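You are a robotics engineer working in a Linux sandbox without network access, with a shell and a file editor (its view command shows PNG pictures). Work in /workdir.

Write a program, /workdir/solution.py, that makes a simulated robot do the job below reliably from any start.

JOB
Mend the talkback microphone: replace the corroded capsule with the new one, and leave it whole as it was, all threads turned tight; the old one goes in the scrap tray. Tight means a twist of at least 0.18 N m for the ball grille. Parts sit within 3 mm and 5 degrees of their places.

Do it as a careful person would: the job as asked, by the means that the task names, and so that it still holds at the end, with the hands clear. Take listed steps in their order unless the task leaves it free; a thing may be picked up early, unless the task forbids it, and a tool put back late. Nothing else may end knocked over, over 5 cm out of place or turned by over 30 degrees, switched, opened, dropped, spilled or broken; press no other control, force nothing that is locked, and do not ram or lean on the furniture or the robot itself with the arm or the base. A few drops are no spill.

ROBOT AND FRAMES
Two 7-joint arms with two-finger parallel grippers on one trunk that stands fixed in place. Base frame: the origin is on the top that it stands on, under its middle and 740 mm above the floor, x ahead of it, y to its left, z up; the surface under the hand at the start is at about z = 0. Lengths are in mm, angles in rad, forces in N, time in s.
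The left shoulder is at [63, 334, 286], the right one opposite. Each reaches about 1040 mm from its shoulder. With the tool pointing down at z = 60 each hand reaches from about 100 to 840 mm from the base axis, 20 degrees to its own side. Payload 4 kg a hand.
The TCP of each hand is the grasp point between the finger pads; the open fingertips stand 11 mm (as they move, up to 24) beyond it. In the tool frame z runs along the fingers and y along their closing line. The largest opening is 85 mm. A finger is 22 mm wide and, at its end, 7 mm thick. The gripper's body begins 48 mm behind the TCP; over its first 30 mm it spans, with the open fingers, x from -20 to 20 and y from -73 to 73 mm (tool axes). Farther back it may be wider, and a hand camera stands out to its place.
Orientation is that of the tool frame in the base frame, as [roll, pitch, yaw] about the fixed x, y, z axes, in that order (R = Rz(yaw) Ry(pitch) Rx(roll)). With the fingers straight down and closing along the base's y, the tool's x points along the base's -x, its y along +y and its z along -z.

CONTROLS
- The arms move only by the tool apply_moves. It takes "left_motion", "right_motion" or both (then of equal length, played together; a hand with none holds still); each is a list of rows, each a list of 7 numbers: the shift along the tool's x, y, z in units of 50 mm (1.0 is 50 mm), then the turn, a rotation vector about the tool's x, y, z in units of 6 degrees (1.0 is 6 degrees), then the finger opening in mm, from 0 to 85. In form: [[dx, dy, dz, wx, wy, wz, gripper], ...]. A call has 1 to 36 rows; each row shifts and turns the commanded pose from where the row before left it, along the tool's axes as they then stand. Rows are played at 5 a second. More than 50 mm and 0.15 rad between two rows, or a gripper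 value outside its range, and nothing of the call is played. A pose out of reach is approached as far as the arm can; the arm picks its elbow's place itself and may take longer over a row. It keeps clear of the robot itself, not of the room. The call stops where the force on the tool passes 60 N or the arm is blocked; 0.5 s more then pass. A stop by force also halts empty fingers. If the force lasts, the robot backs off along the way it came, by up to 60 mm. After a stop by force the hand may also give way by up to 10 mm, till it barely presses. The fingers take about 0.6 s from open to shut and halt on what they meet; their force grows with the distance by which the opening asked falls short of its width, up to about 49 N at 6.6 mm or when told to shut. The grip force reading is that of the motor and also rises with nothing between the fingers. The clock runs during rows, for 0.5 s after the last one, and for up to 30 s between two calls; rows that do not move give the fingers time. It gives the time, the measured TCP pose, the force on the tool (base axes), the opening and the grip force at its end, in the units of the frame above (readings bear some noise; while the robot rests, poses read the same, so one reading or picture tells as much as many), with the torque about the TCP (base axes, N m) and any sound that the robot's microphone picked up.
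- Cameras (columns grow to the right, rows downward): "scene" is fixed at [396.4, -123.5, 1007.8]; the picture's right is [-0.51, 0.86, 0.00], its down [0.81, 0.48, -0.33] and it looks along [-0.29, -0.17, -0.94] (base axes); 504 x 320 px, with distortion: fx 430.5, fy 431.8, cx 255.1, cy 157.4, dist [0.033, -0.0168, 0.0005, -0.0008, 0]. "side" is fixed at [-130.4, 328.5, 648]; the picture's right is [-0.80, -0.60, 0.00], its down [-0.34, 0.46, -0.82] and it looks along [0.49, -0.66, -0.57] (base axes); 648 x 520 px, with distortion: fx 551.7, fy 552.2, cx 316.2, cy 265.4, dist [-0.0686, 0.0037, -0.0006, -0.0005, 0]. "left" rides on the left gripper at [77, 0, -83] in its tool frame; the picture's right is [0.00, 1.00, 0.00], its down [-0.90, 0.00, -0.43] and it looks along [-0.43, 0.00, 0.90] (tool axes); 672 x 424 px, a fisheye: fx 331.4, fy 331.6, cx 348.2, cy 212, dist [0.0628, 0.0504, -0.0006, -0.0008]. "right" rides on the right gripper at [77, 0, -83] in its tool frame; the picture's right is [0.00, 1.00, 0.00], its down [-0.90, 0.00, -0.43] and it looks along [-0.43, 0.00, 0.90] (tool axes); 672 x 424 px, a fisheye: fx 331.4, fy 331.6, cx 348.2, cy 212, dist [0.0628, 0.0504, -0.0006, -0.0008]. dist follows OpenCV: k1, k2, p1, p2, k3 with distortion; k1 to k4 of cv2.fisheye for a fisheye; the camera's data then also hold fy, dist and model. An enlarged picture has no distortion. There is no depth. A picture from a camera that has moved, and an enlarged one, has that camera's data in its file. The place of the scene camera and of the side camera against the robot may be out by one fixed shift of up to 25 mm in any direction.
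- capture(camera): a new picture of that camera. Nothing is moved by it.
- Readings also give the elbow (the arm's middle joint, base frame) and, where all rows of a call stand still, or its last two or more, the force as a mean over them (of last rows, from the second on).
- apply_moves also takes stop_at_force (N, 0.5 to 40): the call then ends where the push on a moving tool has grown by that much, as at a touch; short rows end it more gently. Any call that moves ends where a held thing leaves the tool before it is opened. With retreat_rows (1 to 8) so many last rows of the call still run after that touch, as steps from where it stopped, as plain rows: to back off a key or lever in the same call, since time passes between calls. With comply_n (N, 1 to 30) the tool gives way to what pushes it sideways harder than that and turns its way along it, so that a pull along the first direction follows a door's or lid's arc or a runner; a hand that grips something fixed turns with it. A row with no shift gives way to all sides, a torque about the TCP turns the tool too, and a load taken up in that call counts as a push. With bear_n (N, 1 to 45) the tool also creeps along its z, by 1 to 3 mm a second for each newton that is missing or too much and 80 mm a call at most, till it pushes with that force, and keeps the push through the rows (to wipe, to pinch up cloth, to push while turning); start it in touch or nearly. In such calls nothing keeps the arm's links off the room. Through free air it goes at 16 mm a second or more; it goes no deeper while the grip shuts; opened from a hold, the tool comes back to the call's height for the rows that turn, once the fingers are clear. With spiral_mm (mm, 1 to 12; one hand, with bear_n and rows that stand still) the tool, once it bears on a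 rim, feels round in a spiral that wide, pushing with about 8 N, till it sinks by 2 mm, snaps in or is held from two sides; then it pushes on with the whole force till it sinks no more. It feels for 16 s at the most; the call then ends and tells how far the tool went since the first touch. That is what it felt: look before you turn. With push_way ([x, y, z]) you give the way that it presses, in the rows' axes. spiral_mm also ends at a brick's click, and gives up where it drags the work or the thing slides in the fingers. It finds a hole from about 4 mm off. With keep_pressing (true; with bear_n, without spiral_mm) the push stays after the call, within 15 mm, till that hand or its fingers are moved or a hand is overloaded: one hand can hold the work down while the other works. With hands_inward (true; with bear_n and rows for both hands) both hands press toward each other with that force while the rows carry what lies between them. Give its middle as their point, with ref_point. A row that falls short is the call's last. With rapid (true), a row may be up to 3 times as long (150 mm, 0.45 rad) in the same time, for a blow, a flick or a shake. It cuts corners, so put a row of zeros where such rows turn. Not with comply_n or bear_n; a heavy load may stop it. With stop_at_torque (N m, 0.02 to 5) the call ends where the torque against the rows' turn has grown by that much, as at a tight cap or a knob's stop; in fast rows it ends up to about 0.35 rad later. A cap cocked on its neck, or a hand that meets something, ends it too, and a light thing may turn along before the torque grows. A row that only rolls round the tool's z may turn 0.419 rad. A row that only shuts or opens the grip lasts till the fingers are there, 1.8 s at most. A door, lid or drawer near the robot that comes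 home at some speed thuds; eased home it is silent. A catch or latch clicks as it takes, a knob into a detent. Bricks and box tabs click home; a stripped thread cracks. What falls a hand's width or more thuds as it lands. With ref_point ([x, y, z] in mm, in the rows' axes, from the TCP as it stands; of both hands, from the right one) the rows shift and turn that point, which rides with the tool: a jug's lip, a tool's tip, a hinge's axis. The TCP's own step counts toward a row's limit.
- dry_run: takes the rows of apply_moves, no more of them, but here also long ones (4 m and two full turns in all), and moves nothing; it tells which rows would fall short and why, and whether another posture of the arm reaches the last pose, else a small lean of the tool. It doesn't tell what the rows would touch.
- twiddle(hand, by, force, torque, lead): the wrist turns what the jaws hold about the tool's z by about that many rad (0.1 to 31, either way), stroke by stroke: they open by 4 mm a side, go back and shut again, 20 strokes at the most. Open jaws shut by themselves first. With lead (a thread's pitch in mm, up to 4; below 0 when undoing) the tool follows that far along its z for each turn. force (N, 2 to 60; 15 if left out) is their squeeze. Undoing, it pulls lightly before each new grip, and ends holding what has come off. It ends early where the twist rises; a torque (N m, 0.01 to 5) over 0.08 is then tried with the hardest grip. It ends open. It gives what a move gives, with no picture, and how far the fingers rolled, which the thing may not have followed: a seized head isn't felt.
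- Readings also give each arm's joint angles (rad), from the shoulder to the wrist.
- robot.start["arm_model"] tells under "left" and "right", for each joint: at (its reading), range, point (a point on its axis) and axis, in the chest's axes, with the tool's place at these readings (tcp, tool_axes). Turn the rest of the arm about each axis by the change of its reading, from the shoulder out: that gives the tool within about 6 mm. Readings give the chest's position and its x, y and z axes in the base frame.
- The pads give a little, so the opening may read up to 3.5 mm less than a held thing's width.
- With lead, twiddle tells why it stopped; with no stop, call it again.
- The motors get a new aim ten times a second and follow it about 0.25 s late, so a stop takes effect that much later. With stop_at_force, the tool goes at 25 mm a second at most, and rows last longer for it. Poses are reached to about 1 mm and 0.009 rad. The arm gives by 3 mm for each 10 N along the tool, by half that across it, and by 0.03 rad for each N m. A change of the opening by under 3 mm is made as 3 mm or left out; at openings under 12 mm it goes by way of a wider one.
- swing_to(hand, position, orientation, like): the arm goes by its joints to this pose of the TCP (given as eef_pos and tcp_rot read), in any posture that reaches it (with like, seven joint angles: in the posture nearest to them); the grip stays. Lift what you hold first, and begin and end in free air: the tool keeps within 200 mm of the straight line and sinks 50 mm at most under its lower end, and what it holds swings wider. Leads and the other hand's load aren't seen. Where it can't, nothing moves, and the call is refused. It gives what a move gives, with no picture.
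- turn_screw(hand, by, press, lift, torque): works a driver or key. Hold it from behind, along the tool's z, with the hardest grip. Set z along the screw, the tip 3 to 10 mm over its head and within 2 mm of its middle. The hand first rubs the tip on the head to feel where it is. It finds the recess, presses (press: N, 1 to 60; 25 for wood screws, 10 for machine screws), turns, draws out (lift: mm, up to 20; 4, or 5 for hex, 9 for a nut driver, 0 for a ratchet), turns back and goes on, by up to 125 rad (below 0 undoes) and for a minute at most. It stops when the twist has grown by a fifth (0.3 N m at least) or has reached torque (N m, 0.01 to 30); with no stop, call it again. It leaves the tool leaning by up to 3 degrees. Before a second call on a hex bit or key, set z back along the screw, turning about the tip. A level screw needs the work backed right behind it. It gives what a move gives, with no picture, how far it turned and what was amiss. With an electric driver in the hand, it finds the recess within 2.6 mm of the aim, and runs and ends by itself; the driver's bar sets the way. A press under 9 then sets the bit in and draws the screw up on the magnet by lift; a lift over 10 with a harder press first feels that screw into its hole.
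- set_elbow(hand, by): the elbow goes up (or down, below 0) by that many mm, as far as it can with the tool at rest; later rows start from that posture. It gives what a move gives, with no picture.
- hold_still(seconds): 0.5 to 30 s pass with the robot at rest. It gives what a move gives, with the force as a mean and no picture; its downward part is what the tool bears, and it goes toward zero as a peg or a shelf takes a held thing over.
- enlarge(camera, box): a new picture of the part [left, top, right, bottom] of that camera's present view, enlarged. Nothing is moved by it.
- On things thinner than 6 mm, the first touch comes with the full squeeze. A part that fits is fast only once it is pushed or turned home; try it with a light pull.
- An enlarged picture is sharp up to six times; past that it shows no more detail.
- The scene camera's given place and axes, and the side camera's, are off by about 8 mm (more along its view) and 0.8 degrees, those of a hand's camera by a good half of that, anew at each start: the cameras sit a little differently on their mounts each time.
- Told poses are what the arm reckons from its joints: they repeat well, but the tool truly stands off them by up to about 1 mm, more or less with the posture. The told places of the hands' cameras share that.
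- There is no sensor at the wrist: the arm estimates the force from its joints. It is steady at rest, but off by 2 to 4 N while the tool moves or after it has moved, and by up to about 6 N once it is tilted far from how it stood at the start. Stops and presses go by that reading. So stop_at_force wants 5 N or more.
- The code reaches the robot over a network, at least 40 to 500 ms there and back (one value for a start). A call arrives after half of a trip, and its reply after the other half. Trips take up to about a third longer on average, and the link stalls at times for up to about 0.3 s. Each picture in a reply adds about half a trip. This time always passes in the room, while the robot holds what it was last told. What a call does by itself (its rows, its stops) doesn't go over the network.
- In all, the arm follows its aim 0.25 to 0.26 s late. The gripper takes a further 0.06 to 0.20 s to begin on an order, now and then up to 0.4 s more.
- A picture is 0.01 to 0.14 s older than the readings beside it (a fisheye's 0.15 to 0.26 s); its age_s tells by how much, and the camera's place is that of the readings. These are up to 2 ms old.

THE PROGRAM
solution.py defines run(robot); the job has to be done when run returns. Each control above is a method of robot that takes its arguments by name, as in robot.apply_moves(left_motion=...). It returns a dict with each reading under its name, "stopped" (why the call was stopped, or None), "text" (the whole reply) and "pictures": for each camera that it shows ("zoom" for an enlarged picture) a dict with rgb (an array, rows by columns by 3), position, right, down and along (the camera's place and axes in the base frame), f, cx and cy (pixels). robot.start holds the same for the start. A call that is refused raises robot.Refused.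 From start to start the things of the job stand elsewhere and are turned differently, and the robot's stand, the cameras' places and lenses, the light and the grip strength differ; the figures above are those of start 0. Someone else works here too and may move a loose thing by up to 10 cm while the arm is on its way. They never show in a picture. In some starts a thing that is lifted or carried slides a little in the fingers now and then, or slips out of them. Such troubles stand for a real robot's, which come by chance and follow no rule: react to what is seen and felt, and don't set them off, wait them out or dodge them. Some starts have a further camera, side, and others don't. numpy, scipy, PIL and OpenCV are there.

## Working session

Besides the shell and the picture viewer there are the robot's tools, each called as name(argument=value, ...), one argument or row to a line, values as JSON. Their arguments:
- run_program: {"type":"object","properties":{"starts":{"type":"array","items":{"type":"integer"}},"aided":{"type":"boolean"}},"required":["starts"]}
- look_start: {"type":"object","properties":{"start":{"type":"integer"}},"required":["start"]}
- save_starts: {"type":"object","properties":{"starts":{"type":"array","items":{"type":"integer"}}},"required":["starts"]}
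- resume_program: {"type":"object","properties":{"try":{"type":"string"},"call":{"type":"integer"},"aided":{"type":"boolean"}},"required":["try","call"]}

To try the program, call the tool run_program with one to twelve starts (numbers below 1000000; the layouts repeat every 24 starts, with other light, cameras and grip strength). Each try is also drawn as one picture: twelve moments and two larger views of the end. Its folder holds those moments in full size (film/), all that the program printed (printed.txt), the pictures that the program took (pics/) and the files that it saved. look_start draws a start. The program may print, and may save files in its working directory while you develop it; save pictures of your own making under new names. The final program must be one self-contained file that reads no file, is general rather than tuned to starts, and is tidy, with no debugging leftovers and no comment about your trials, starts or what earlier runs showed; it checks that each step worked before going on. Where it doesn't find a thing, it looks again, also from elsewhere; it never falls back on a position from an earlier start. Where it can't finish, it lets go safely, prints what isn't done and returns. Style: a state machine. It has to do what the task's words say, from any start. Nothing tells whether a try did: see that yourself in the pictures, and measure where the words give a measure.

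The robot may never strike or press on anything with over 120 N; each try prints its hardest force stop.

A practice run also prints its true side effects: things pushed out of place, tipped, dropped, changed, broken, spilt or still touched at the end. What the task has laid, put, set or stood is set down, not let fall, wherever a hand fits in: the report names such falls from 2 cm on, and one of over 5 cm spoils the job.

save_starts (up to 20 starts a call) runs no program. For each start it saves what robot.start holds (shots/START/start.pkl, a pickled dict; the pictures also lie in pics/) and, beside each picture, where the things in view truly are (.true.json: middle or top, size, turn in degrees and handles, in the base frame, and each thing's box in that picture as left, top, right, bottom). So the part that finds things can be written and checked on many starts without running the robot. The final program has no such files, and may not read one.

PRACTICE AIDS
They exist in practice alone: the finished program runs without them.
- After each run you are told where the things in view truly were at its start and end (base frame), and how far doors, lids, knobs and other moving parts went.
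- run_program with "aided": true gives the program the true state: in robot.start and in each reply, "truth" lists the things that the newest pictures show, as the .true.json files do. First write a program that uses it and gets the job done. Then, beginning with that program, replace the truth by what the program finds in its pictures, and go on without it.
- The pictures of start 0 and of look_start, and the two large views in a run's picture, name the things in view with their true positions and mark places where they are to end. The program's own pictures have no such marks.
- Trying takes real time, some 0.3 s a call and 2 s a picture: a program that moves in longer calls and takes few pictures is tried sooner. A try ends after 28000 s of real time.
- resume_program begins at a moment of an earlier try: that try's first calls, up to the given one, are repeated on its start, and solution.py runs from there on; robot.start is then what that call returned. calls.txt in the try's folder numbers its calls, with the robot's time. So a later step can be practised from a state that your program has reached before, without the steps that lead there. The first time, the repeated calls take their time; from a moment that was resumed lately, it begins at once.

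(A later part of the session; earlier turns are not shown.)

```bash
cd /workdir; cat > tab.py <<'E'
import pickle,json,glob,os,sys
for s in sorted(int(x) for x in os.listdir('shots')):
    d=pickle.load(open(f'shots/{s}/start.pkl','rb'))
    T={}
    for f in glob.glob(f'shots/{s}/pics/*.true.json'):
        for t in json.load(open(f))['things']: T[t['name']]=t
    print('==',s,list(d['pictures']),'L',d['left_eef_pos'],'R',d['right_eef_pos'],'chest',d['chest position'], 'scene', d['pictures']['scene']['position'], d['pictures']['scene']['rgb'].shape)
    for n in ['new capsule','ball grille','scrap tray','capsule board','microphone leaflet']:
        t=T.get(n)
        print('   ',n,t and (t['centre'],t['size'],t['yaw'],t['tilt']))
    if len(sys.argv)>1: print('    ',[n for n in T])
E
python3 tab.py | head -230
```

```text
== 0 ['scene', 'right', 'left', 'side'] L [542.9, -22.7, 338.1] R [397.0, -485.5, 396.7] chest [-0.1, -0.3, 285.8] scene [ 396.4 -123.5 1007.8] (320, 504, 3)
    new capsule ([192.0, -8.0, 12.0], [23.0, 23.0, 33.0], -13.0, 90)
    ball grille ([255.0, -250.0, 156.0], [53.0, 53.0, 56.0], -90.0, 0)
    scrap tray ([254.0, -442.0, 13.0], [130.0, 100.0, 25.0], -102.0, 0)
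    capsule board ([283.0, -48.0, 7.0], [110.0, 90.0, 14.0], -78.0, 0)
    microphone leaflet ([425.0, -352.0, 143.0], [420.0, 145.0, 287.0], -87.0, 0)
== 2 ['scene', 'right', 'left', 'side'] L [308.4, 342.1, 428.4] R [375.2, 19.7, 349.1] chest [0.1, -0.1, 285.8] scene [132.6 433.3 990.2] (320, 504, 3)
    new capsule ([303.0, 526.0, 12.0], [23.0, 23.0, 33.0], 134.0, 90)
    ball grille ([255.0, 250.0, 156.0], [53.0, 53.0, 56.0], -90.0, 0)
    scrap tray ([221.0, 59.0, 13.0], [130.0, 100.0, 25.0], -89.0, 0)
    capsule board None
    microphone leaflet ([415.0, 308.0, 143.0], [420.0, 145.0, 287.0], -91.0, 0)
== 3 ['scene', 'right', 'left', 'side'] L [368.0, 507.6, 357.7] R [374.7, 31.9, 300.8] chest [0.0, -0.1, 285.9] scene [ -38.6   78.7 1000.1] (320, 504, 3)
    new capsule ([197.0, 270.0, 12.0], [23.0, 23.0, 33.0], 2.0, 90)
    ball grille ([255.0, 150.0, 156.0], [53.0, 53.0, 56.0], -90.0, 0)
    scrap tray ([210.0, -46.0, 13.0], [130.0, 100.0, 25.0], -85.0, 0)
    capsule board ([267.0, 358.0, 7.0], [110.0, 90.0, 14.0], -97.0, 0)
    microphone leaflet ([430.0, 204.0, 143.0], [420.0, 145.0, 287.0], -89.0, 0)
== 4 ['scene', 'right', 'left', 'side'] L [390.2, 491.6, 410.6] R [456.1, 55.1, 368.4] chest [-0.2, 0.2, 285.8] scene [ 41.3 120.6 964.9] (320, 504, 3)
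    new capsule ([335.0, 365.0, 12.0], [23.0, 23.0, 33.0], 137.0, 90)
    ball grille ([255.0, 250.0, 156.0], [53.0, 53.0, 56.0], -90.0, 0)
    scrap tray ([234.0, 56.0, 13.0], [130.0, 100.0, 25.0], -76.0, 0)
    capsule board ([255.0, 460.0, 7.0], [110.0, 90.0, 14.0], -90.0, 0)
    microphone leaflet ([428.0, 215.0, 143.0], [420.0, 145.0, 287.0], -92.0, 0)
== 5 ['scene', 'right', 'left', 'side'] L [353.4, 518.1, 345.4] R [376.3, 7.3, 301.5] chest [-0.1, 0.1, 286.0] scene [-59.6 109.7 958. ] (320, 504, 3)
    new capsule ([320.0, 524.0, 12.0], [23.0, 23.0, 33.0], -112.0, 90)
    ball grille ([255.0, 250.0, 156.0], [53.0, 53.0, 56.0], -90.0, 0)
    scrap tray ([233.0, 59.0, 13.0], [130.0, 100.0, 25.0], -84.0, 0)
    capsule board ([236.0, 447.0, 7.0], [110.0, 90.0, 14.0], -90.0, 0)
    microphone leaflet ([419.0, 222.0, 143.0], [420.0, 145.0, 287.0], -93.0, 0)
== 6 ['scene', 'right', 'left', 'side'] L [419.5, 466.2, 414.9] R [376.4, 20.5, 301.3] chest [-0.1, -0.2, 285.8] scene [ 162.7  -41.8 1019.4] (320, 504, 3)
    new capsule ([226.0, 326.0, 12.0], [23.0, 23.0, 33.0], 29.0, 90)
    ball grille ([205.0, 200.0, 156.0], [53.0, 53.0, 56.0], -90.0, 0)
    scrap tray ([163.0, 1.0, 13.0], [130.0, 100.0, 25.0], -113.0, 0)
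    capsule board None
    microphone leaflet ([366.0, 220.0, 143.0], [420.0, 145.0, 287.0], -87.0, 0)
== 7 ['scene', 'right', 'left', 'side'] L [367.6, 542.0, 322.8] R [376.2, 12.2, 301.3] chest [0.0, 0.2, 285.8] scene [376.5 234.8 990.2] (320, 504, 3)
    new capsule ([277.0, 466.0, 12.0], [23.0, 23.0, 33.0], -179.0, 90)
    ball grille ([205.0, 200.0, 156.0], [53.0, 53.0, 56.0], -90.0, 0)
    scrap tray ([204.0, 3.0, 13.0], [130.0, 100.0, 25.0], -63.0, 0)
    capsule board None
    microphone leaflet ([383.0, 226.0, 143.0], [420.0, 145.0, 287.0], -90.0, 0)
== 8 ['scene', 'right', 'left', 'side'] L [382.7, 497.5, 413.1] R [376.0, 6.8, 300.8] chest [0.0, 0.2, 285.7] scene [ 210.5  177.  1014.9] (320, 504, 3)
    new capsule ([315.0, 551.0, 12.0], [23.0, 23.0, 33.0], 3.0, 90)
    ball grille ([255.0, 250.0, 156.0], [53.0, 53.0, 56.0], -90.0, 0)
    scrap tray ([222.0, 56.0, 13.0], [130.0, 100.0, 25.0], -75.0, 0)
    capsule board None
    microphone leaflet ([427.0, 256.0, 143.0], [420.0, 145.0, 287.0], -91.0, 0)
== 9 ['scene', 'right', 'left', 'side'] L [61.9, 676.8, 428.7] R [374.6, 35.5, 340.0] chest [-0.0, 0.0, 285.7] scene [ 406.6  246.3 1003.4] (320, 504, 3)
    new capsule ([179.0, 463.0, 12.0], [23.0, 23.0, 33.0], -165.0, 90)
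    ball grille ([255.0, 250.0, 156.0], [53.0, 53.0, 56.0], -90.0, 0)
    scrap tray ([230.0, 54.0, 13.0], [130.0, 100.0, 25.0], -85.0, 0)
    capsule board None
    microphone leaflet ([426.0, 367.0, 143.0], [420.0, 145.0, 287.0], -88.0, 0)
== 10 ['scene', 'right', 'left', 'side'] L [388.2, 515.7, 371.1] R [369.7, 69.4, 414.4] chest [-0.1, -0.1, 285.9] scene [ 103.6  104.1 1021.8] (320, 504, 3)
    new capsule ([247.0, 312.0, 12.0], [23.0, 23.0, 33.0], -174.0, 90)
    ball grille ([205.0, 200.0, 156.0], [53.0, 53.0, 56.0], -90.0, 0)
    scrap tray None
    capsule board ([208.0, 412.0, 7.0], [110.0, 90.0, 14.0], -88.0, 0)
    microphone leaflet ([369.0, 219.0, 143.0], [420.0, 145.0, 287.0], -93.0, 0)
== 12 ['scene', 'right', 'left', 'side'] L [170.2, 662.4, 412.9] R [458.9, 30.8, 360.5] chest [-0.0, 0.1, 285.8] scene [ 418.9  473.5 1006.5] (320, 504, 3)
    new capsule ([204.0, 553.0, 12.0], [23.0, 23.0, 33.0], -152.0, 90)
    ball grille ([255.0, 250.0, 156.0], [53.0, 53.0, 56.0], -90.0, 0)
    scrap tray None
    capsule board None
    microphone leaflet ([415.0, 251.0, 143.0], [420.0, 145.0, 287.0], -88.0, 0)
== 13 ['scene', 'right', 'left', 'side'] L [454.0, 509.4, 330.0] R [372.0, 52.9, 380.6] chest [0.0, -0.1, 285.8] scene [327.  193.3 999.4] (320, 504, 3)
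    new capsule ([319.0, 559.0, 12.0], [23.0, 23.0, 33.0], 3.0, 90)
    ball grille ([255.0, 250.0, 156.0], [53.0, 53.0, 56.0], -90.0, 0)
    scrap tray ([239.0, 53.0, 13.0], [130.0, 100.0, 25.0], -76.0, 0)
    capsule board ([241.0, 457.0, 7.0], [110.0, 90.0, 14.0], -97.0, 0)
    microphone leaflet ([426.0, 232.0, 143.0], [420.0, 145.0, 287.0], -89.0, 0)
== 14 ['scene', 'right', 'left', 'side'] L [389.0, 574.3, 391.7] R [374.5, 29.4, 336.4] chest [0.1, 0.2, 285.7] scene [ 139.6  122.2 1020. ] (320, 504, 3)
    new capsule ([225.0, 545.0, 12.0], [23.0, 23.0, 33.0], -124.0, 90)
    ball grille ([255.0, 250.0, 156.0], [53.0, 53.0, 56.0], -90.0, 0)
    scrap tray ([251.0, 56.0, 13.0], [130.0, 100.0, 25.0], -111.0, 0)
    capsule board None
    microphone leaflet ([413.0, 219.0, 143.0], [420.0, 145.0, 287.0], -91.0, 0)
== 15 ['scene', 'right', 'left', 'side'] L [397.1, 513.6, 372.5] R [374.7, 34.0, 300.5] chest [-0.1, -0.0, 285.8] scene [109.2  80.2 986.2] (320, 504, 3)
    new capsule ([284.0, 556.0, 12.0], [23.0, 23.0, 33.0], -61.0, 90)
    ball grille ([255.0, 250.0, 156.0], [53.0, 53.0, 56.0], -90.0, 0)
    scrap tray ([220.0, 54.0, 13.0], [130.0, 100.0, 25.0], -112.0, 0)
    capsule board None
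    microphone leaflet ([419.0, 263.0, 143.0], [420.0, 145.0, 287.0], -88.0, 0)
== 16 ['scene', 'right', 'left', 'side'] L [386.2, 557.0, 358.0] R [374.2, 37.1, 300.1] chest [0.1, 0.2, 285.8] scene [398.6 314.1 978.8] (320, 504, 3)
    new capsule ([241.0, 551.0, 12.0], [23.0, 23.0, 33.0], -153.0, 90)
    ball grille ([255.0, 250.0, 156.0], [53.0, 53.0, 56.0], -90.0, 0)
    scrap tray ([211.0, 59.0, 13.0], [130.0, 100.0, 25.0], -101.0, 0)
    capsule board None
    microphone leaflet ([428.0, 293.0, 143.0], [420.0, 145.0, 287.0], -91.0, 0)
== 17 ['scene', 'right', 'left', 'side'] L [430.4, 455.5, 412.5] R [374.2, 38.1, 301.2] chest [-0.1, 0.1, 285.8] scene [193.8  56.7 974.1] (320, 504, 3)
    new capsule ([236.0, 522.0, 12.0], [23.0, 23.0, 33.0], 172.0, 90)
    ball grille ([255.0, 250.0, 156.0], [53.0, 53.0, 56.0], -90.0, 0)
    scrap tray ([206.0, 52.0, 13.0], [130.0, 100.0, 25.0], -70.0, 0)
    capsule board None
    microphone leaflet ([413.0, 225.0, 143.0], [420.0, 145.0, 287.0], -88.0, 0)
== 18 ['scene', 'right', 'left', 'side'] L [359.0, 407.5, 412.3] R [370.8, 63.4, 420.0] chest [0.0, -0.1, 285.8] scene [-61.6 103.9 943.9] (320, 504, 3)
    new capsule ([321.0, 464.0, 12.0], [23.0, 23.0, 33.0], 38.0, 90)
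    ball grille ([255.0, 250.0, 156.0], [53.0, 53.0, 56.0], -90.0, 0)
    scrap tray ([236.0, 56.0, 13.0], [130.0, 100.0, 25.0], -98.0, 0)
    capsule board ([237.0, 443.0, 7.0], [110.0, 90.0, 14.0], -74.0, 0)
    microphone leaflet ([434.0, 250.0, 143.0], [420.0, 145.0, 287.0], -90.0, 0)
== 19 ['scene', 'right', 'left', 'side'] L [372.8, 548.1, 405.4] R [458.4, 37.1, 367.3] chest [0.0, -0.1, 285.8] scene [114.3  99.3 976.8] (320, 504, 3)
    new capsule ([320.0, 464.0, 12.0], [23.0, 23.0, 33.0], 169.0, 90)
    ball grille ([255.0, 250.0, 156.0], [53.0, 53.0, 56.0], -90.0, 0)
    scrap tray None
    capsule board None
    microphone leaflet ([430.0, 266.0, 143.0], [420.0, 145.0, 287.0], -91.0, 0)
== 20 ['scene', 'right', 'left', 'side'] L [168.0, 662.7, 387.2] R [372.5, 53.3, 301.3] chest [-0.1, -0.0, 285.8] scene [-158.6  346.4  984.8] (320, 504, 3)
    new capsule ([193.0, 553.0, 12.0], [23.0, 23.0, 33.0], 50.0, 90)
    ball grille ([255.0, 250.0, 156.0], [53.0, 53.0, 56.0], -90.0, 0)
    scrap tray ([241.0, 43.0, 13.0], [130.0, 100.0, 25.0], -61.0, 0)
    capsule board None
    microphone leaflet ([430.0, 355.0, 143.0], [420.0, 145.0, 287.0], -90.0, 0)
== 21 ['scene', 'right', 'left', 'side'] L [62.3, 676.6, 429.0] R [375.1, 29.3, 301.3] chest [-0.0, -0.1, 285.7] scene [ 257.9  217.9 1032.9] (320, 504, 3)
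    new capsule ([191.0, 460.0, 12.0], [23.0, 23.0, 33.0], -167.0, 90)
    ball grille ([255.0, 250.0, 156.0], [53.0, 53.0, 56.0], -90.0, 0)
    scrap tray ([237.0, 59.0, 13.0], [130.0, 100.0, 25.0], -93.0, 0)
    capsule board None
    microphone leaflet ([419.0, 252.0, 143.0], [420.0, 145.0, 287.0], -90.0, 0)
== 22 ['scene', 'right', 'left', 'side'] L [378.7, 498.9, 387.8] R [375.5, 23.0, 357.3] chest [-0.1, 0.1, 285.8] scene [-115.5  114.   954.9] (320, 504, 3)
    new capsule ([307.0, 395.0, 12.0], [23.0, 23.0, 33.0], 27.0, 90)
    ball grille ([255.0, 250.0, 156.0], [53.0, 53.0, 56.0], -90.0, 0)
    scrap tray ([193.0, 55.0, 13.0], [130.0, 100.0, 25.0], -59.0, 0)
    capsule board ([257.0, 452.0, 7.0], [110.0, 90.0, 14.0], -71.0, 0)
    microphone leaflet ([428.0, 260.0, 143.0], [420.0, 145.0, 287.0], -89.0, 0)
== 23 ['scene', 'right', 'left', 'side'] L [397.0, 424.5, 371.9] R [453.2, 80.1, 355.8] chest [0.1, 0.1, 285.7] scene [123.4  -3.5 949.1] (320, 504, 3)
    new capsule ([294.0, 544.0, 12.0], [23.0, 23.0, 33.0], 1.0, 90)
    ball grille ([255.0, 250.0, 156.0], [53.0, 53.0, 56.0], -90.0, 0)
    scrap tray ([215.0, 55.0, 13.0], [130.0, 100.0, 25.0], -70.0, 0)
    capsule board ([243.0, 444.0, 7.0], [110.0, 90.0, 14.0], -76.0, 0)
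    microphone leaflet ([417.0, 222.0, 143.0], [420.0, 145.0, 287.0], -91.0, 0)
== 24 ['scene', 'right', 'left', 'side'] L [459.4, -17.3, 380.1] R [402.9, -480.4, 332.8] chest [-0.1, -0.2, 285.7] scene [253.9 -74.4 999.3] (320, 504, 3)
    new capsule ([192.0, -8.0, 12.0], [23.0, 23.0, 33.0], -13.0, 90)
    ball grille ([255.0, -250.0, 156.0], [53.0, 53.0, 56.0], -90.0, 0)
    scrap tray ([254.0, -442.0, 13.0], [130.0, 100.0, 25.0], -102.0, 0)
    capsule board None
    microphone leaflet ([425.0, -352.0, 143.0], [420.0, 145.0, 287.0], -87.0, 0)
== 25 ['scene', 'right', 'left', 'side'] L [367.8, 507.9, 420.8] R [370.2, 68.0, 417.1] chest [0.1, -0.1, 285.9] scene [-98.2 110.2 976.2] (320, 504, 3)
    new capsule ([318.0, 430.0, 12.0], [23.0, 23.0, 33.0], 73.0, 90)
    ball grille ([255.0, 250.0, 156.0], [53.0, 53.0, 56.0], -90.0, 0)
    scrap tray ([195.0, 54.0, 13.0], [130.0, 100.0, 25.0], -123.0, 0)
    capsule board ([214.0, 443.0, 7.0], [110.0, 90.0, 14.0], -99.0, 0)
    microphone leaflet ([432.0, 262.0, 143.0], [420.0, 145.0, 287.0], -91.0, 0)
== 26 ['scene', 'right', 'left', 'side'] L [418.0, 467.0, 397.3] R [369.1, 72.4, 417.6] chest [0.1, 0.0, 285.6] scene [102.   16.5 951.3] (320, 504, 3)
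    new capsule ([303.0, 526.0, 12.0], [23.0, 23.0, 33.0], 134.0, 90)
    ball grille ([255.0, 250.0, 156.0], [53.0, 53.0, 56.0], -90.0, 0)
    scrap tray ([221.0, 59.0, 13.0], [130.0, 100.0, 25.0], -89.0, 0)
    capsule board ([197.0, 440.0, 7.0], [110.0, 90.0, 14.0], -119.0, 0)
    microphone leaflet ([415.0, 308.0, 143.0], [420.0, 145.0, 287.0], -90.0, 0)
== 27 ['scene', 'right', 'left', 'side'] L [396.3, 485.9, 405.1] R [374.7, 32.5, 381.0] chest [-0.0, -0.1, 285.7] scene [  -4.2   96.4 1029.9] (320, 504, 3)
    new capsule ([197.0, 270.0, 12.0], [23.0, 23.0, 33.0], 2.0, 90)
    ball grille ([255.0, 150.0, 156.0], [53.0, 53.0, 56.0], -90.0, 0)
    scrap tray ([210.0, -46.0, 13.0], [130.0, 100.0, 25.0], -85.0, 0)
    capsule board None
    microphone leaflet ([430.0, 204.0, 143.0], [420.0, 145.0, 287.0], -89.0, 0)
== 28 ['scene', 'right', 'left', 'side'] L [378.1, 489.4, 367.7] R [374.0, 40.1, 384.6] chest [0.1, -0.1, 285.7] scene [-159.2  103.  1277.3] (320, 504, 3)
    new capsule ([335.0, 365.0, 12.0], [23.0, 23.0, 33.0], 137.0, 90)
    ball grille ([255.0, 250.0, 156.0], [53.0, 53.0, 56.0], -90.0, 0)
    scrap tray ([234.0, 56.0, 13.0], [130.0, 100.0, 25.0], -76.0, 0)
    capsule board ([255.0, 460.0, 7.0], [110.0, 90.0, 14.0], -90.0, 0)
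    microphone leaflet ([428.0, 215.0, 143.0], [420.0, 145.0, 287.0], -92.0, 0)
== 29 ['scene', 'right', 'left', 'side'] L [345.6, 522.4, 403.1] R [370.1, 69.4, 420.9] chest [-0.0, -0.1, 285.9] scene [-46.2 142.2 970.9] (320, 504, 3)
    new capsule ([320.0, 524.0, 12.0], [23.0, 23.0, 33.0], -112.0, 90)
    ball grille ([255.0, 250.0, 156.0], [53.0, 53.0, 56.0], -90.0, 0)
    scrap tray ([233.0, 59.0, 13.0], [130.0, 100.0, 25.0], -84.0, 0)
    capsule board ([236.0, 447.0, 7.0], [110.0, 90.0, 14.0], -90.0, 0)
    microphone leaflet ([419.0, 222.0, 143.0], [420.0, 145.0, 287.0], -93.0, 0)
== 30 ['scene', 'right', 'left', 'side'] L [397.5, 485.0, 323.5] R [456.9, 53.9, 369.8] chest [-0.1, -0.0, 285.9] scene [106.9  18.1 976.2] (320, 504, 3)
    new capsule ([226.0, 326.0, 12.0], [23.0, 23.0, 33.0], 29.0, 90)
    ball grille ([205.0, 200.0, 156.0], [53.0, 53.0, 56.0], -90.0, 0)
    scrap tray None
    capsule board ([218.0, 415.0, 7.0], [110.0, 90.0, 14.0], -90.0, 0)
    microphone leaflet ([366.0, 220.0, 143.0], [420.0, 145.0, 287.0], -87.0, 0)
== 31 ['scene', 'right', 'left', 'side'] L [347.5, 522.0, 372.1] R [376.3, 5.0, 301.0] chest [0.0, -0.1, 285.8] scene [-73.9   9.9 948.9] (320, 504, 3)
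    new capsule ([277.0, 466.0, 12.0], [23.0, 23.0, 33.0], -179.0, 90)
    ball grille ([205.0, 200.0, 156.0], [53.0, 53.0, 56.0], -90.0, 0)
    scrap tray ([204.0, 3.0, 13.0], [130.0, 100.0, 25.0], -63.0, 0)
    capsule board None
    microphone leaflet ([383.0, 226.0, 143.0], [420.0, 145.0, 287.0], -90.0, 0)
== 32 ['scene', 'right', 'left', 'side'] L [371.0, 397.4, 427.2] R [375.0, 33.2, 339.7] chest [-0.2, -0.1, 285.7] scene [ 186.   140.  1011.6] (320, 504, 3)
    new capsule ([315.0, 551.0, 12.0], [23.0, 23.0, 33.0], 3.0, 90)
    ball grille ([255.0, 250.0, 156.0], [53.0, 53.0, 56.0], -90.0, 0)
    scrap tray ([222.0, 56.0, 13.0], [130.0, 100.0, 25.0], -75.0, 0)
    capsule board None
    microphone leaflet ([427.0, 256.0, 143.0], [420.0, 145.0, 287.0], -91.0, 0)
== 33 ['scene', 'right', 'left', 'side'] L [62.2, 675.4, 332.5] R [373.5, 44.8, 300.1] chest [0.1, -0.3, 285.7] scene [ 364.7  269.5 1014.4] (320, 504, 3)
    new capsule ([178.0, 463.0, 12.0], [23.0, 23.0, 33.0], -165.0, 90)
    ball grille ([255.0, 250.0, 156.0], [53.0, 53.0, 56.0], -90.0, 0)
    scrap tray ([230.0, 55.0, 13.0], [130.0, 100.0, 25.0], -85.0, 0)
    capsule board None
    microphone leaflet ([426.0, 367.0, 143.0], [420.0, 145.0, 287.0], -88.0, 0)
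== 34 ['scene', 'right', 'left', 'side'] L [380.8, 524.7, 384.7] R [373.2, 47.4, 301.1] chest [-0.0, -0.2, 285.9] scene [  99.6   72.1 1022.4] (320, 504, 3)
    new capsule ([247.0, 312.0, 12.0], [23.0, 23.0, 33.0], -174.0, 90)
    ball grille ([205.0, 200.0, 156.0], [53.0, 53.0, 56.0], -90.0, 0)
    scrap tray ([185.0, 1.0, 13.0], [130.0, 100.0, 25.0], -92.0, 0)
    capsule board None
    microphone leaflet ([369.0, 219.0, 143.0], [420.0, 145.0, 287.0], -93.0, 0)
== 35 ['scene', 'right', 'left', 'side'] L [456.2, 517.0, 346.2] R [376.3, 9.5, 342.1] chest [0.1, -0.0, 285.8] scene [ 290.1  189.  1009.9] (320, 504, 3)
    new capsule ([319.0, 366.0, 12.0], [23.0, 23.0, 33.0], -114.0, 90)
    ball grille ([255.0, 250.0, 156.0], [53.0, 53.0, 56.0], -90.0, 0)
    scrap tray ([249.0, 44.0, 13.0], [130.0, 100.0, 25.0], -71.0, 0)
    capsule board None
    microphone leaflet ([431.0, 236.0, 143.0], [420.0, 145.0, 287.0], -91.0, 0)
```

```bash
cd /workdir; cat > mont.py <<'E'
import sys,cv2,numpy as np
def mont(files,out,cols=3,w=None,labels=None):
    ims=[cv2.imread(f) if isinstance(f,str) else f for f in files]
    w=w or max(i.shape[1] for i in ims)
    ims=[cv2.resize(i,(w,int(i.shape[0]*w/i.shape[1])),interpolation=cv2.INTER_AREA if i.shape[1]>w else cv2.INTER_CUBIC) for i in ims]
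    h=max(i.shape[0] for i in ims)
    rows=(len(ims)+cols-1)//cols
    M=np.zeros((rows*h,cols*w,3),np.uint8)
    for k,i in enumerate(ims):
        lab=labels[k] if labels else (files[k][-32:] if isinstance(files[k],str) else str(k))
        cv2.putText(i,lab,(3,14),0,0.45,(0,0,0),3);cv2.putText(i,lab,(3,14),0,0.45,(0,255,255),1)
        M[k//cols*h:k//cols*h+i.shape[0],k%cols*w:k%cols*w+w]=i
    cv2.imwrite(out,M)
if __name__=='__main__':
    mont(sys.argv[4:],sys.argv[1],int(sys.argv[2]),int(sys.argv[3]) or None)
E
mkdir -p v; python3 mont.py v/a.png 3 0 shots/{2,3,4,6,9,12}/pics/000_side.png;  python3 mont.py v/b.png 3 0 shots/{2,3,4,6,9,12,13,14,20}/pics/000_scene.png
```

```text
(no output)
```

View /workdir/v/a.png

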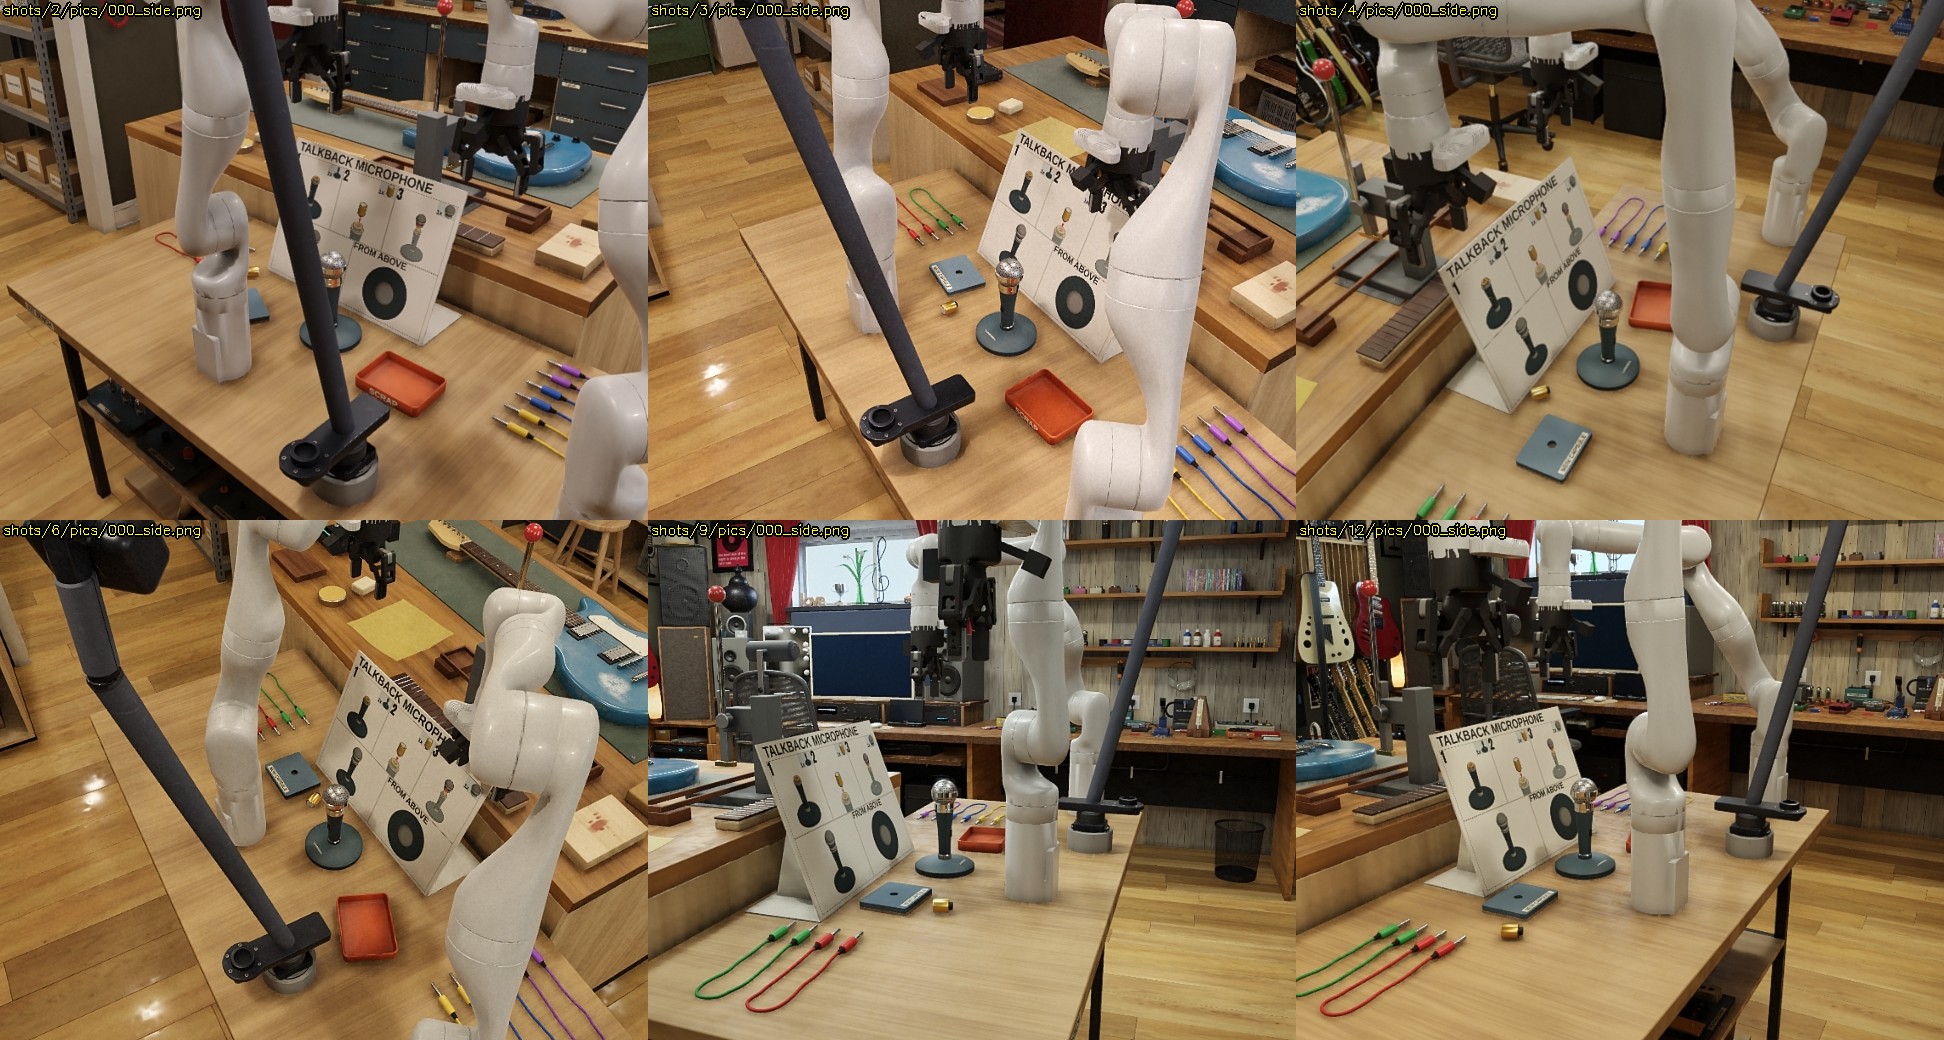

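View /workdir/v/b.png

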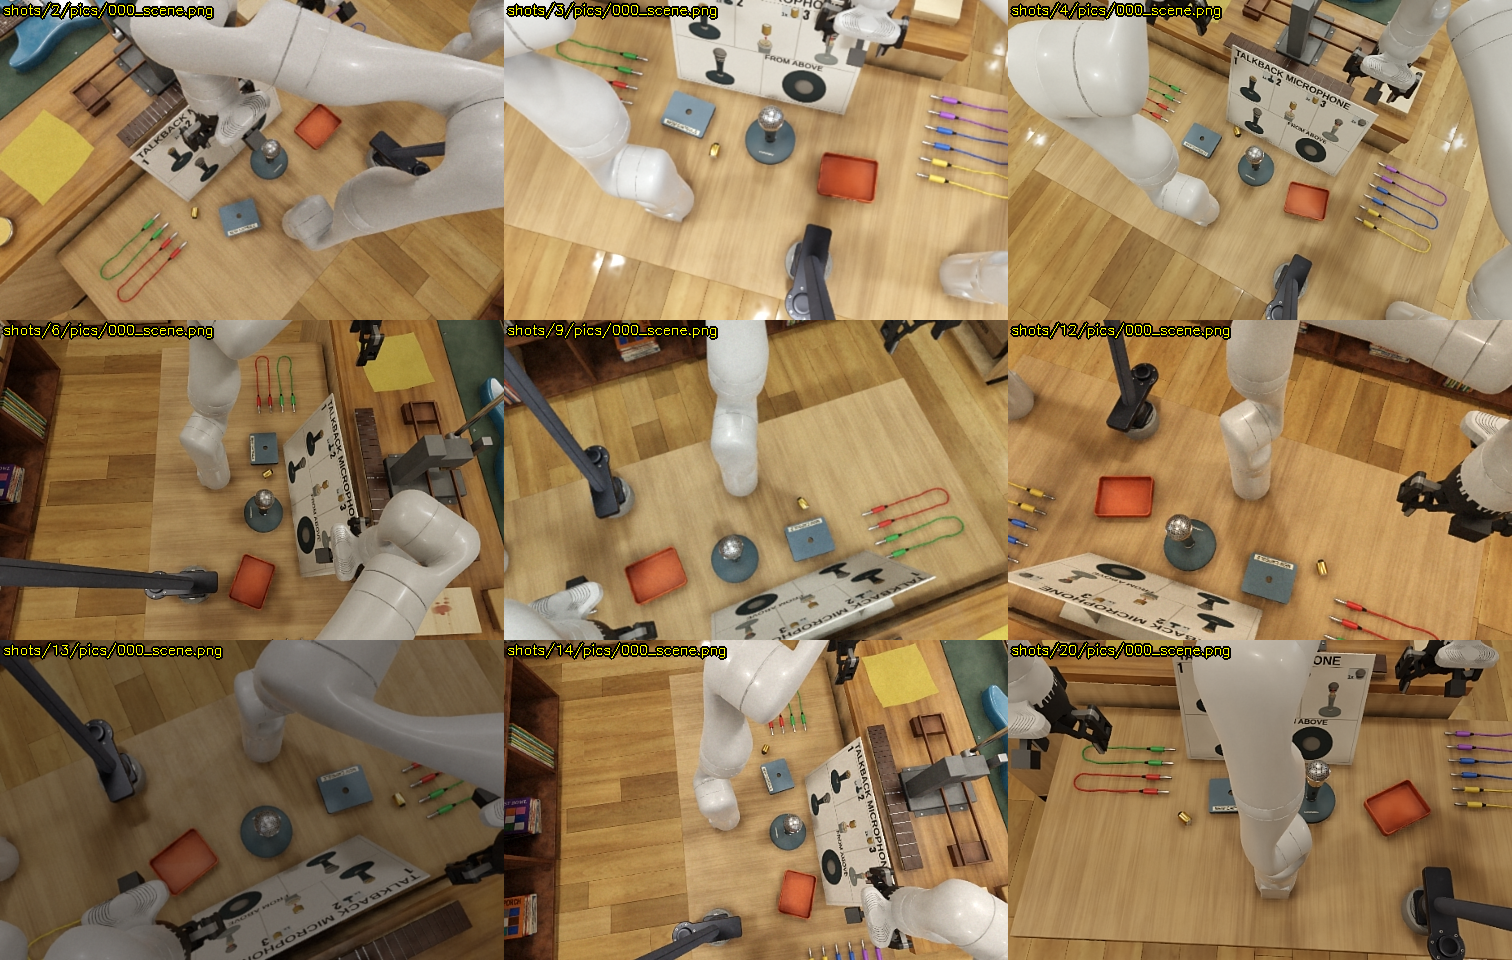

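```bash
cd /workdir; cat > solution.py <<'E'
import numpy as np
def run(robot):
    print(robot.start.get('truth'))
    print([m for m in dir(robot) if not m.startswith('_')])
    for cam,box in [('scene',[150,0,380,140]),('scene',[160,0,260,80]),('scene',[240,0,340,80]),('scene',[220,90,310,170]),('scene',[180,120,240,170]),('side',[330,110,560,370]),('side',[330,240,400,360]),('side',[270,260,340,330]),('side',[280,285,325,330])]:
        r=robot.enlarge(camera=cam,box=box)
        p=r['pictures']['zoom']
        print(cam,box,r['text'],{k:(v if k!='rgb' else v.shape) for k,v in p.items()}, list(r))
E
```

```text
(no output)
```

run_program(
  starts=[3],
  aided=true,
)

```text
start 3: the program ran to its end; ended at 4 s after 9 calls; force stops 0; side effects: none; picture: runs/004_start3/film.png
truly, at the start (base frame, mm): new capsule middle [197.0, 270.0, 12.0], turned 2.0 degrees; ball grille middle [255.0, 150.0, 156.0], turned -90.0 degrees; scrap top [210.0, -46.0, 4.0], turned -85.0 degrees; microphone leaflet middle [430.0, 204.0, 143.0], turned -89.0 degrees; guitar neck middle [565.0, 200.0, 133.0], turned 90.0 degrees; talkback microphone middle [255.0, 150.0, 68.0], turned -90.0 degrees; scrap tray middle [210.0, -46.0, 13.0], turned -85.0 degrees; green patch plug middle [380.0, 535.0, 7.0], turned -178.0 degrees; green patch plug middle [340.0, 535.0, 7.0], turned -178.0 degrees; red patch plug middle [300.0, 535.0, 7.0], turned -178.0 degrees; red patch plug middle [260.0, 535.0, 7.0], turned -178.0 degrees; maple block middle [660.0, -140.0, 135.0], turned 90.0 degrees; green patch lead middle [361.0, 659.0, 3.0]; capsule board middle [267.0, 358.0, 7.0], turned -97.0 degrees; fret press ram middle [731.0, 200.0, 271.0], slid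 to 0.0 (shut 0.0, open 25.0); red patch lead middle [281.0, 659.0, 3.0]
truly, at the end (base frame, mm): new capsule middle [197.0, 270.0, 12.0], turned 2.0 degrees; ball grille middle [255.0, 150.0, 156.0], turned -90.0 degrees; scrap top [210.0, -46.0, 4.0], turned -85.0 degrees; microphone leaflet middle [430.0, 204.0, 143.0], turned -89.0 degrees; guitar neck middle [565.0, 200.0, 133.0], turned 90.0 degrees; talkback microphone middle [255.0, 150.0, 68.0], turned -90.0 degrees; scrap tray middle [210.0, -46.0, 13.0], turned -85.0 degrees; green patch plug middle [380.0, 535.0, 7.0], turned -178.0 degrees; green patch plug middle [340.0, 535.0, 7.0], turned -178.0 degrees; red patch plug middle [300.0, 535.0, 7.0], turned -178.0 degrees; red patch plug middle [260.0, 535.0, 7.0], turned -178.0 degrees; maple block middle [660.0, -140.0, 135.0], turned 90.0 degrees; green patch lead middle [361.0, 659.0, 3.0]; capsule board middle [267.0, 358.0, 7.0], turned -97.0 degrees; fret press ram middle [731.0, 200.0, 271.0], slid to 0.0 (shut 0.0, open 25.0); red patch lead middle [281.0, 659.0, 3.0]
truly, parts that move: fret press ram slides from 0 (shut) to 25 (open) mm: 0 at the start, 0 to 0 on the way, 0 at the end
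310, 170] 4.00 times; it has an f, cx and cy of its own {'position': array([ -38.6,   78.7, 1000.1]), 'right': array([ 0.2389, -0.971 ,  0.    ]), 'down': array([-0.9424, -0.2319, -0.2411]), 'along': array([ 0.2341,  0.0576, -0.9705]), 'f': 1723.3, 'cx': 212.3, 'cy': 268.6, 'age_s': 0.025, 'rgb': (319, 504, 3)} ['stopped', 'text', '4.00 times; it has an f, cx and cy of its own', 'truth', 'pictures']
scene [180, 120, 240, 170] 6.40 times; it has an f, cx and cy of its own {'position': array([ -38.6,   78.7, 1000.1]), 'right': array([ 0.2389, -0.971 ,  0.    ]), 'down': array([-0.9424, -0.2319, -0.2411]), 'along': array([ 0.2341,  0.0576, -0.9705]), 'f': 2753.9, 'cx': 539.9, 'cy': 238.6, 'age_s': 0.015, 'rgb': (319, 504, 3)} ['stopped', 'text', '6.40 times; it has an f, cx and cy of its own', 'truth', 'pictures']
side [330, 110, 560, 370] 1.98 times; it has an f, cx and cy of its own {'position': array([-312.3, -622.2,  895.4]), 'right': array([ 0.852 , -0.5236,  0.    ]), 'down': array([-0.3176, -0.5168, -0.795 ]), 'along': array([ 0.4162,  0.6773, -0.6066]), 'f': 1303.5, 'cx': 66.1, 'cy': 310.6, 'age_s': 0.034, 'rgb': (520, 648, 3)} ['stopped', 'text', '1.98 times; it has an f, cx and cy of its own', 'truth', 'pictures']
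side [330, 240, 400, 360] 4.32 times; it has an f, cx and cy of its own {'position': array([-312.3, -622.2,  895.4]), 'right': array([ 0.852 , -0.5236,  0.    ]), 'down': array([-0.3176, -0.5168, -0.795 ]), 'along': array([ 0.4162,  0.6773, -0.6066]), 'f': 2853.0, 'cx': 112.3, 'cy': 109.8, 'age_s': 0.048, 'rgb': (520, 648, 3)} ['stopped', 'text', '4.32 times; it has an f, cx and cy of its own', 'truth', 'pictures']
side [270, 260, 340, 330] 7.42 times; it has an f, cx and cy of its own {'position': array([-312.3, -622.2,  895.4]), 'right': array([ 0.852 , -0.5236,  0.    ]), 'down': array([-0.3176, -0.5168, -0.795 ]), 'along': array([ 0.4162,  0.6773, -0.6066]), 'f': 4899.8, 'cx': 407.1, 'cy': 39.8, 'age_s': 0.048, 'rgb': (520, 648, 3)} ['stopped', 'text', '7.42 times; it has an f, cx and cy of its own', 'truth', 'pictures']
side [280, 285, 325, 330] 11.54 times; it has an f, cx and cy of its own {'position': array([-312.3, -622.2,  895.4]), 'right': array([ 0.852 , -0.5236,  0.    ]), 'down': array([-0.3176, -0.5168, -0.795 ]), 'along': array([ 0.4162,  0.6773, -0.6066]), 'f': 7618.8, 'cx': 482.4, 'cy': -226.5, 'age_s': 0.016, 'rgb': (520, 648, 3)} ['stopped', 'text', '11.54 times; it has an f, cx and cy of its own', 'truth', 'pictures']
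```

```bash
cd /workdir; ls runs/*3 runs/*3/pics; cat runs/004_start3/calls.txt; head -c 5000 runs/004_start3/printed.txt; python3 mont.py v/a.png 3 648 runs/004_start3/pics/*zoom.png
```

```text
runs/004_start3:
calls.txt
film
film.png
pics
printed.txt
solution.py

runs/004_start3/pics:
000_left.json
000_left.png
000_right.json
000_right.png
000_scene.json
000_scene.png
000_side.json
000_side.png
001_zoom.json
001_zoom.png
002_zoom.json
002_zoom.png
003_zoom.json
003_zoom.png
004_zoom.json
004_zoom.png
005_zoom.json
005_zoom.png
006_zoom.json
006_zoom.png
007_zoom.json
007_zoom.png
008_zoom.json
008_zoom.png
009_zoom.json
009_zoom.png
1 0.2 s enlarge
2 0.6 s enlarge
3 0.9 s enlarge
4 1.3 s enlarge
5 1.7 s enlarge
6 2.1 s enlarge
7 2.5 s enlarge
8 2.9 s enlarge
9 3.3 s enlarge
[{'name': 'new capsule', 'centre': [197.0, 270.0, 12.0], 'size': [23.0, 23.0, 33.0], 'yaw': 2.0, 'tilt': 90, 'foot_top_z': [0.0, 23.0]}, {'name': 'ball grille', 'centre': [255.0, 150.0, 156.0], 'size': [53.0, 53.0, 56.0], 'yaw': -90.0, 'tilt': 0, 'foot_top_z': [128.0, 184.0]}, {'name': 'scrap', 'top': [210.0, -46.0, 4.0], 'size': [124.0, 94.0], 'yaw': -85.0}, {'name': 'microphone leaflet', 'centre': [430.0, 204.0, 143.0], 'size': [420.0, 145.0, 287.0], 'yaw': -89.0, 'tilt': 0, 'foot_top_z': [0.0, 287.0]}, {'name': 'guitar neck', 'centre': [565.0, 200.0, 133.0], 'size': [440.0, 56.0, 25.0], 'yaw': 90.0, 'tilt': 0, 'foot_top_z': [120.0, 145.0]}, {'name': 'talkback microphone', 'centre': [255.0, 150.0, 68.0], 'size': [120.0, 120.0, 136.0], 'yaw': -90.0, 'tilt': 0, 'foot_top_z': [0.0, 136.0]}, {'name': 'scrap tray', 'centre': [210.0, -46.0, 13.0], 'size': [130.0, 100.0, 25.0], 'yaw': -85.0, 'tilt': 0, 'foot_top_z': [0.0, 25.0]}, {'name': 'green patch plug', 'centre': [380.0, 535.0, 7.0], 'size': [14.0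, 14.0, 75.0], 'yaw': -178.0, 'tilt': 90, 'foot_top_z': [0.0, 14.0]}, {'name': 'green patch plug', 'centre': [340.0, 535.0, 7.0], 'size': [14.0, 14.0, 75.0], 'yaw': -178.0, 'tilt': 90, 'foot_top_z': [0.0, 14.0]}, {'name': 'red patch plug', 'centre': [300.0, 535.0, 7.0], 'size': [14.0, 14.0, 75.0], 'yaw': -178.0, 'tilt': 90, 'foot_top_z': [0.0, 14.0]}, {'name': 'red patch plug', 'centre': [260.0, 535.0, 7.0], 'size': [14.0, 14.0, 75.0], 'yaw': -178.0, 'tilt': 90, 'foot_top_z': [0.0, 14.0]}, {'name': 'maple block', 'centre': [660.0, -140.0, 135.0], 'size': [100.0, 160.0, 30.0], 'yaw': 90.0, 'tilt': 0, 'foot_top_z': [120.0, 150.0]}, {'name': 'green patch lead', 'centre': [361.0, 659.0, 3.0], 'corners': [[340.0, 571.0, 7.0], [380.0, 571.0, 7.0], [380.0, 730.0, 2.0], [348.0, 731.0, 2.0]], 'top_z': 7.0}, {'name': 'capsule board', 'centre': [267.0, 358.0, 7.0], 'size': [110.0, 90.0, 14.0], 'yaw': -97.0, 'tilt': 0, 'foot_top_z': [0.0, 14.0]}, {'name': 'fret press ram', 'centre': [731.0, 200.0, 271.0], 'moves': 'slides', 'axis': [0.0, 0.0, -1.0], 'now': 0.0, 'shut_open': [0.0, 25.0]}, {'name': 'red patch lead', 'centre': [281.0, 659.0, 3.0], 'corners': [[260.0, 571.0, 7.0], [300.0, 571.0, 7.0], [297.0, 735.0, 2.0], [266.0, 733.0, 2.0]], 'top_z': 7.0}]
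['Refused', 'start']
scene [150, 0, 380, 140] 2.20 times; it has an f, cx and cy of its own {'position': array([ -38.6,   78.7, 1000.1]), 'right': array([ 0.2389, -0.971 ,  0.    ]), 'down': array([-0.9424, -0.2319, -0.2411]), 'along': array([ 0.2341,  0.0576, -0.9705]), 'f': 945.3, 'cx': 230.1, 'cy': 350.1, 'age_s': 0.03, 'rgb': (319, 504, 3)} ['stopped', 'text', '2.20 times; it has an f, cx and cy of its own', 'truth', 'pictures']
scene [160, 0, 260, 80] 4.02 times; it has an f, cx and cy of its own {'position': array([ -38.6,   78.7, 1000.1]), 'right': array([ 0.2389, -0.971 ,  0.    ]), 'down': array([-0.9424, -0.2319, -0.2411]), 'along': array([ 0.2341,  0.0576, -0.9705]), 'f': 1730.4, 'cx': 432.7, 'cy': 628.4, 'age_s': 0.02, 'rgb': (319, 504, 3)} ['stopped', 'text', '4.02 times; it has an f, cx and cy of its own', 'truth', 'pictures']
scene [240, 0, 340, 80] 4.02 times; it has an f, cx and cy of its own {'position': array([ -38.6,   78.7, 1000.1]), 'right': array([ 0.2389, -0.971 ,  0.    ]), 'down': array([-0.9424, -0.2319, -0.2411]), 'along': array([ 0.2341,  0.0576, -0.9705]), 'f': 1732.2, 'cx': 111.5, 'cy': 629.0, 'age_s': 0.034, 'rgb': (319, 504, 3)} ['stopped', 'text', '4.02 times; it has an f, cx and cy of its own', 'truth', 'pictures']
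scene [220, 90, 310, 170] 4.00 times; it has an f, cx and cy of its own {'position': array([ -38.6,   78.7, 1000.1]), 'right': array([ 0.2389, -0.971 ,  0.    ]), 'down': array([-0.9424, -0.2319, -0.2411]), 'along': array([ 0.2341,  0.0576, -0.9705]), 'f': 1723.3, 'cx': 212.3, 'cy': 268.6, 'age_s': 0.025, 'rgb': (319, 504, 3)} ['stopped', 'text', '4.00 times; it has an f, cx and cy of its own', 'truth', 'pictures']
scene [180, 120, 240, 170] 6.40 times; it has an f, cx and cy of its own {'position': array([ -38.6,   78.7, 1000.1]), 'right': array([ 0.2389, -0.971 ,  0.    ]), 'down': array([-0.9424, -0.2319, -0.2411]), 'along': array([ 0.2341,  0.0576, -0.9705]), 'f': 2753.9, 'cx': 539.9, 'cy': 238.6, 'age_s': 0.015, 'rgb': (319, 504, 3)} ['stopped', 'text', '6.40 times; it has an f, cx and cy of its own', 'truth', 'pictures']
side [330, 110, 560, 370] 1.98 times; it has an f, cx and cy of its own {'position': array([-312.3, -622.2,  895.4]), 'right': array([ 0.852 , -0.5236,  0.    ]), 'down': array([-0.3176, -0.5168, -0.795 ]), 'along': array([ 0.4162,  0.6773, -0.6066]), 'f': 1303.5, 'cx': 66.1, 'cy': 310.6, 'age_s': 0.034, 'rgb': (520, 648, 3)} ['stopped', 'text', '1.98 times; it has an f, cx and cy of its own', 'truth', 'pictures']
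side [330, 240, 400, 360] 4.32 times; it has an f, cx and cy of its own {'position': array([-312.3, -622.2,  895.4]), 'right': array([ 0.852 , -0.5236,  0.    ]), 'down': array([-0.3176, -0.5168, -0
```

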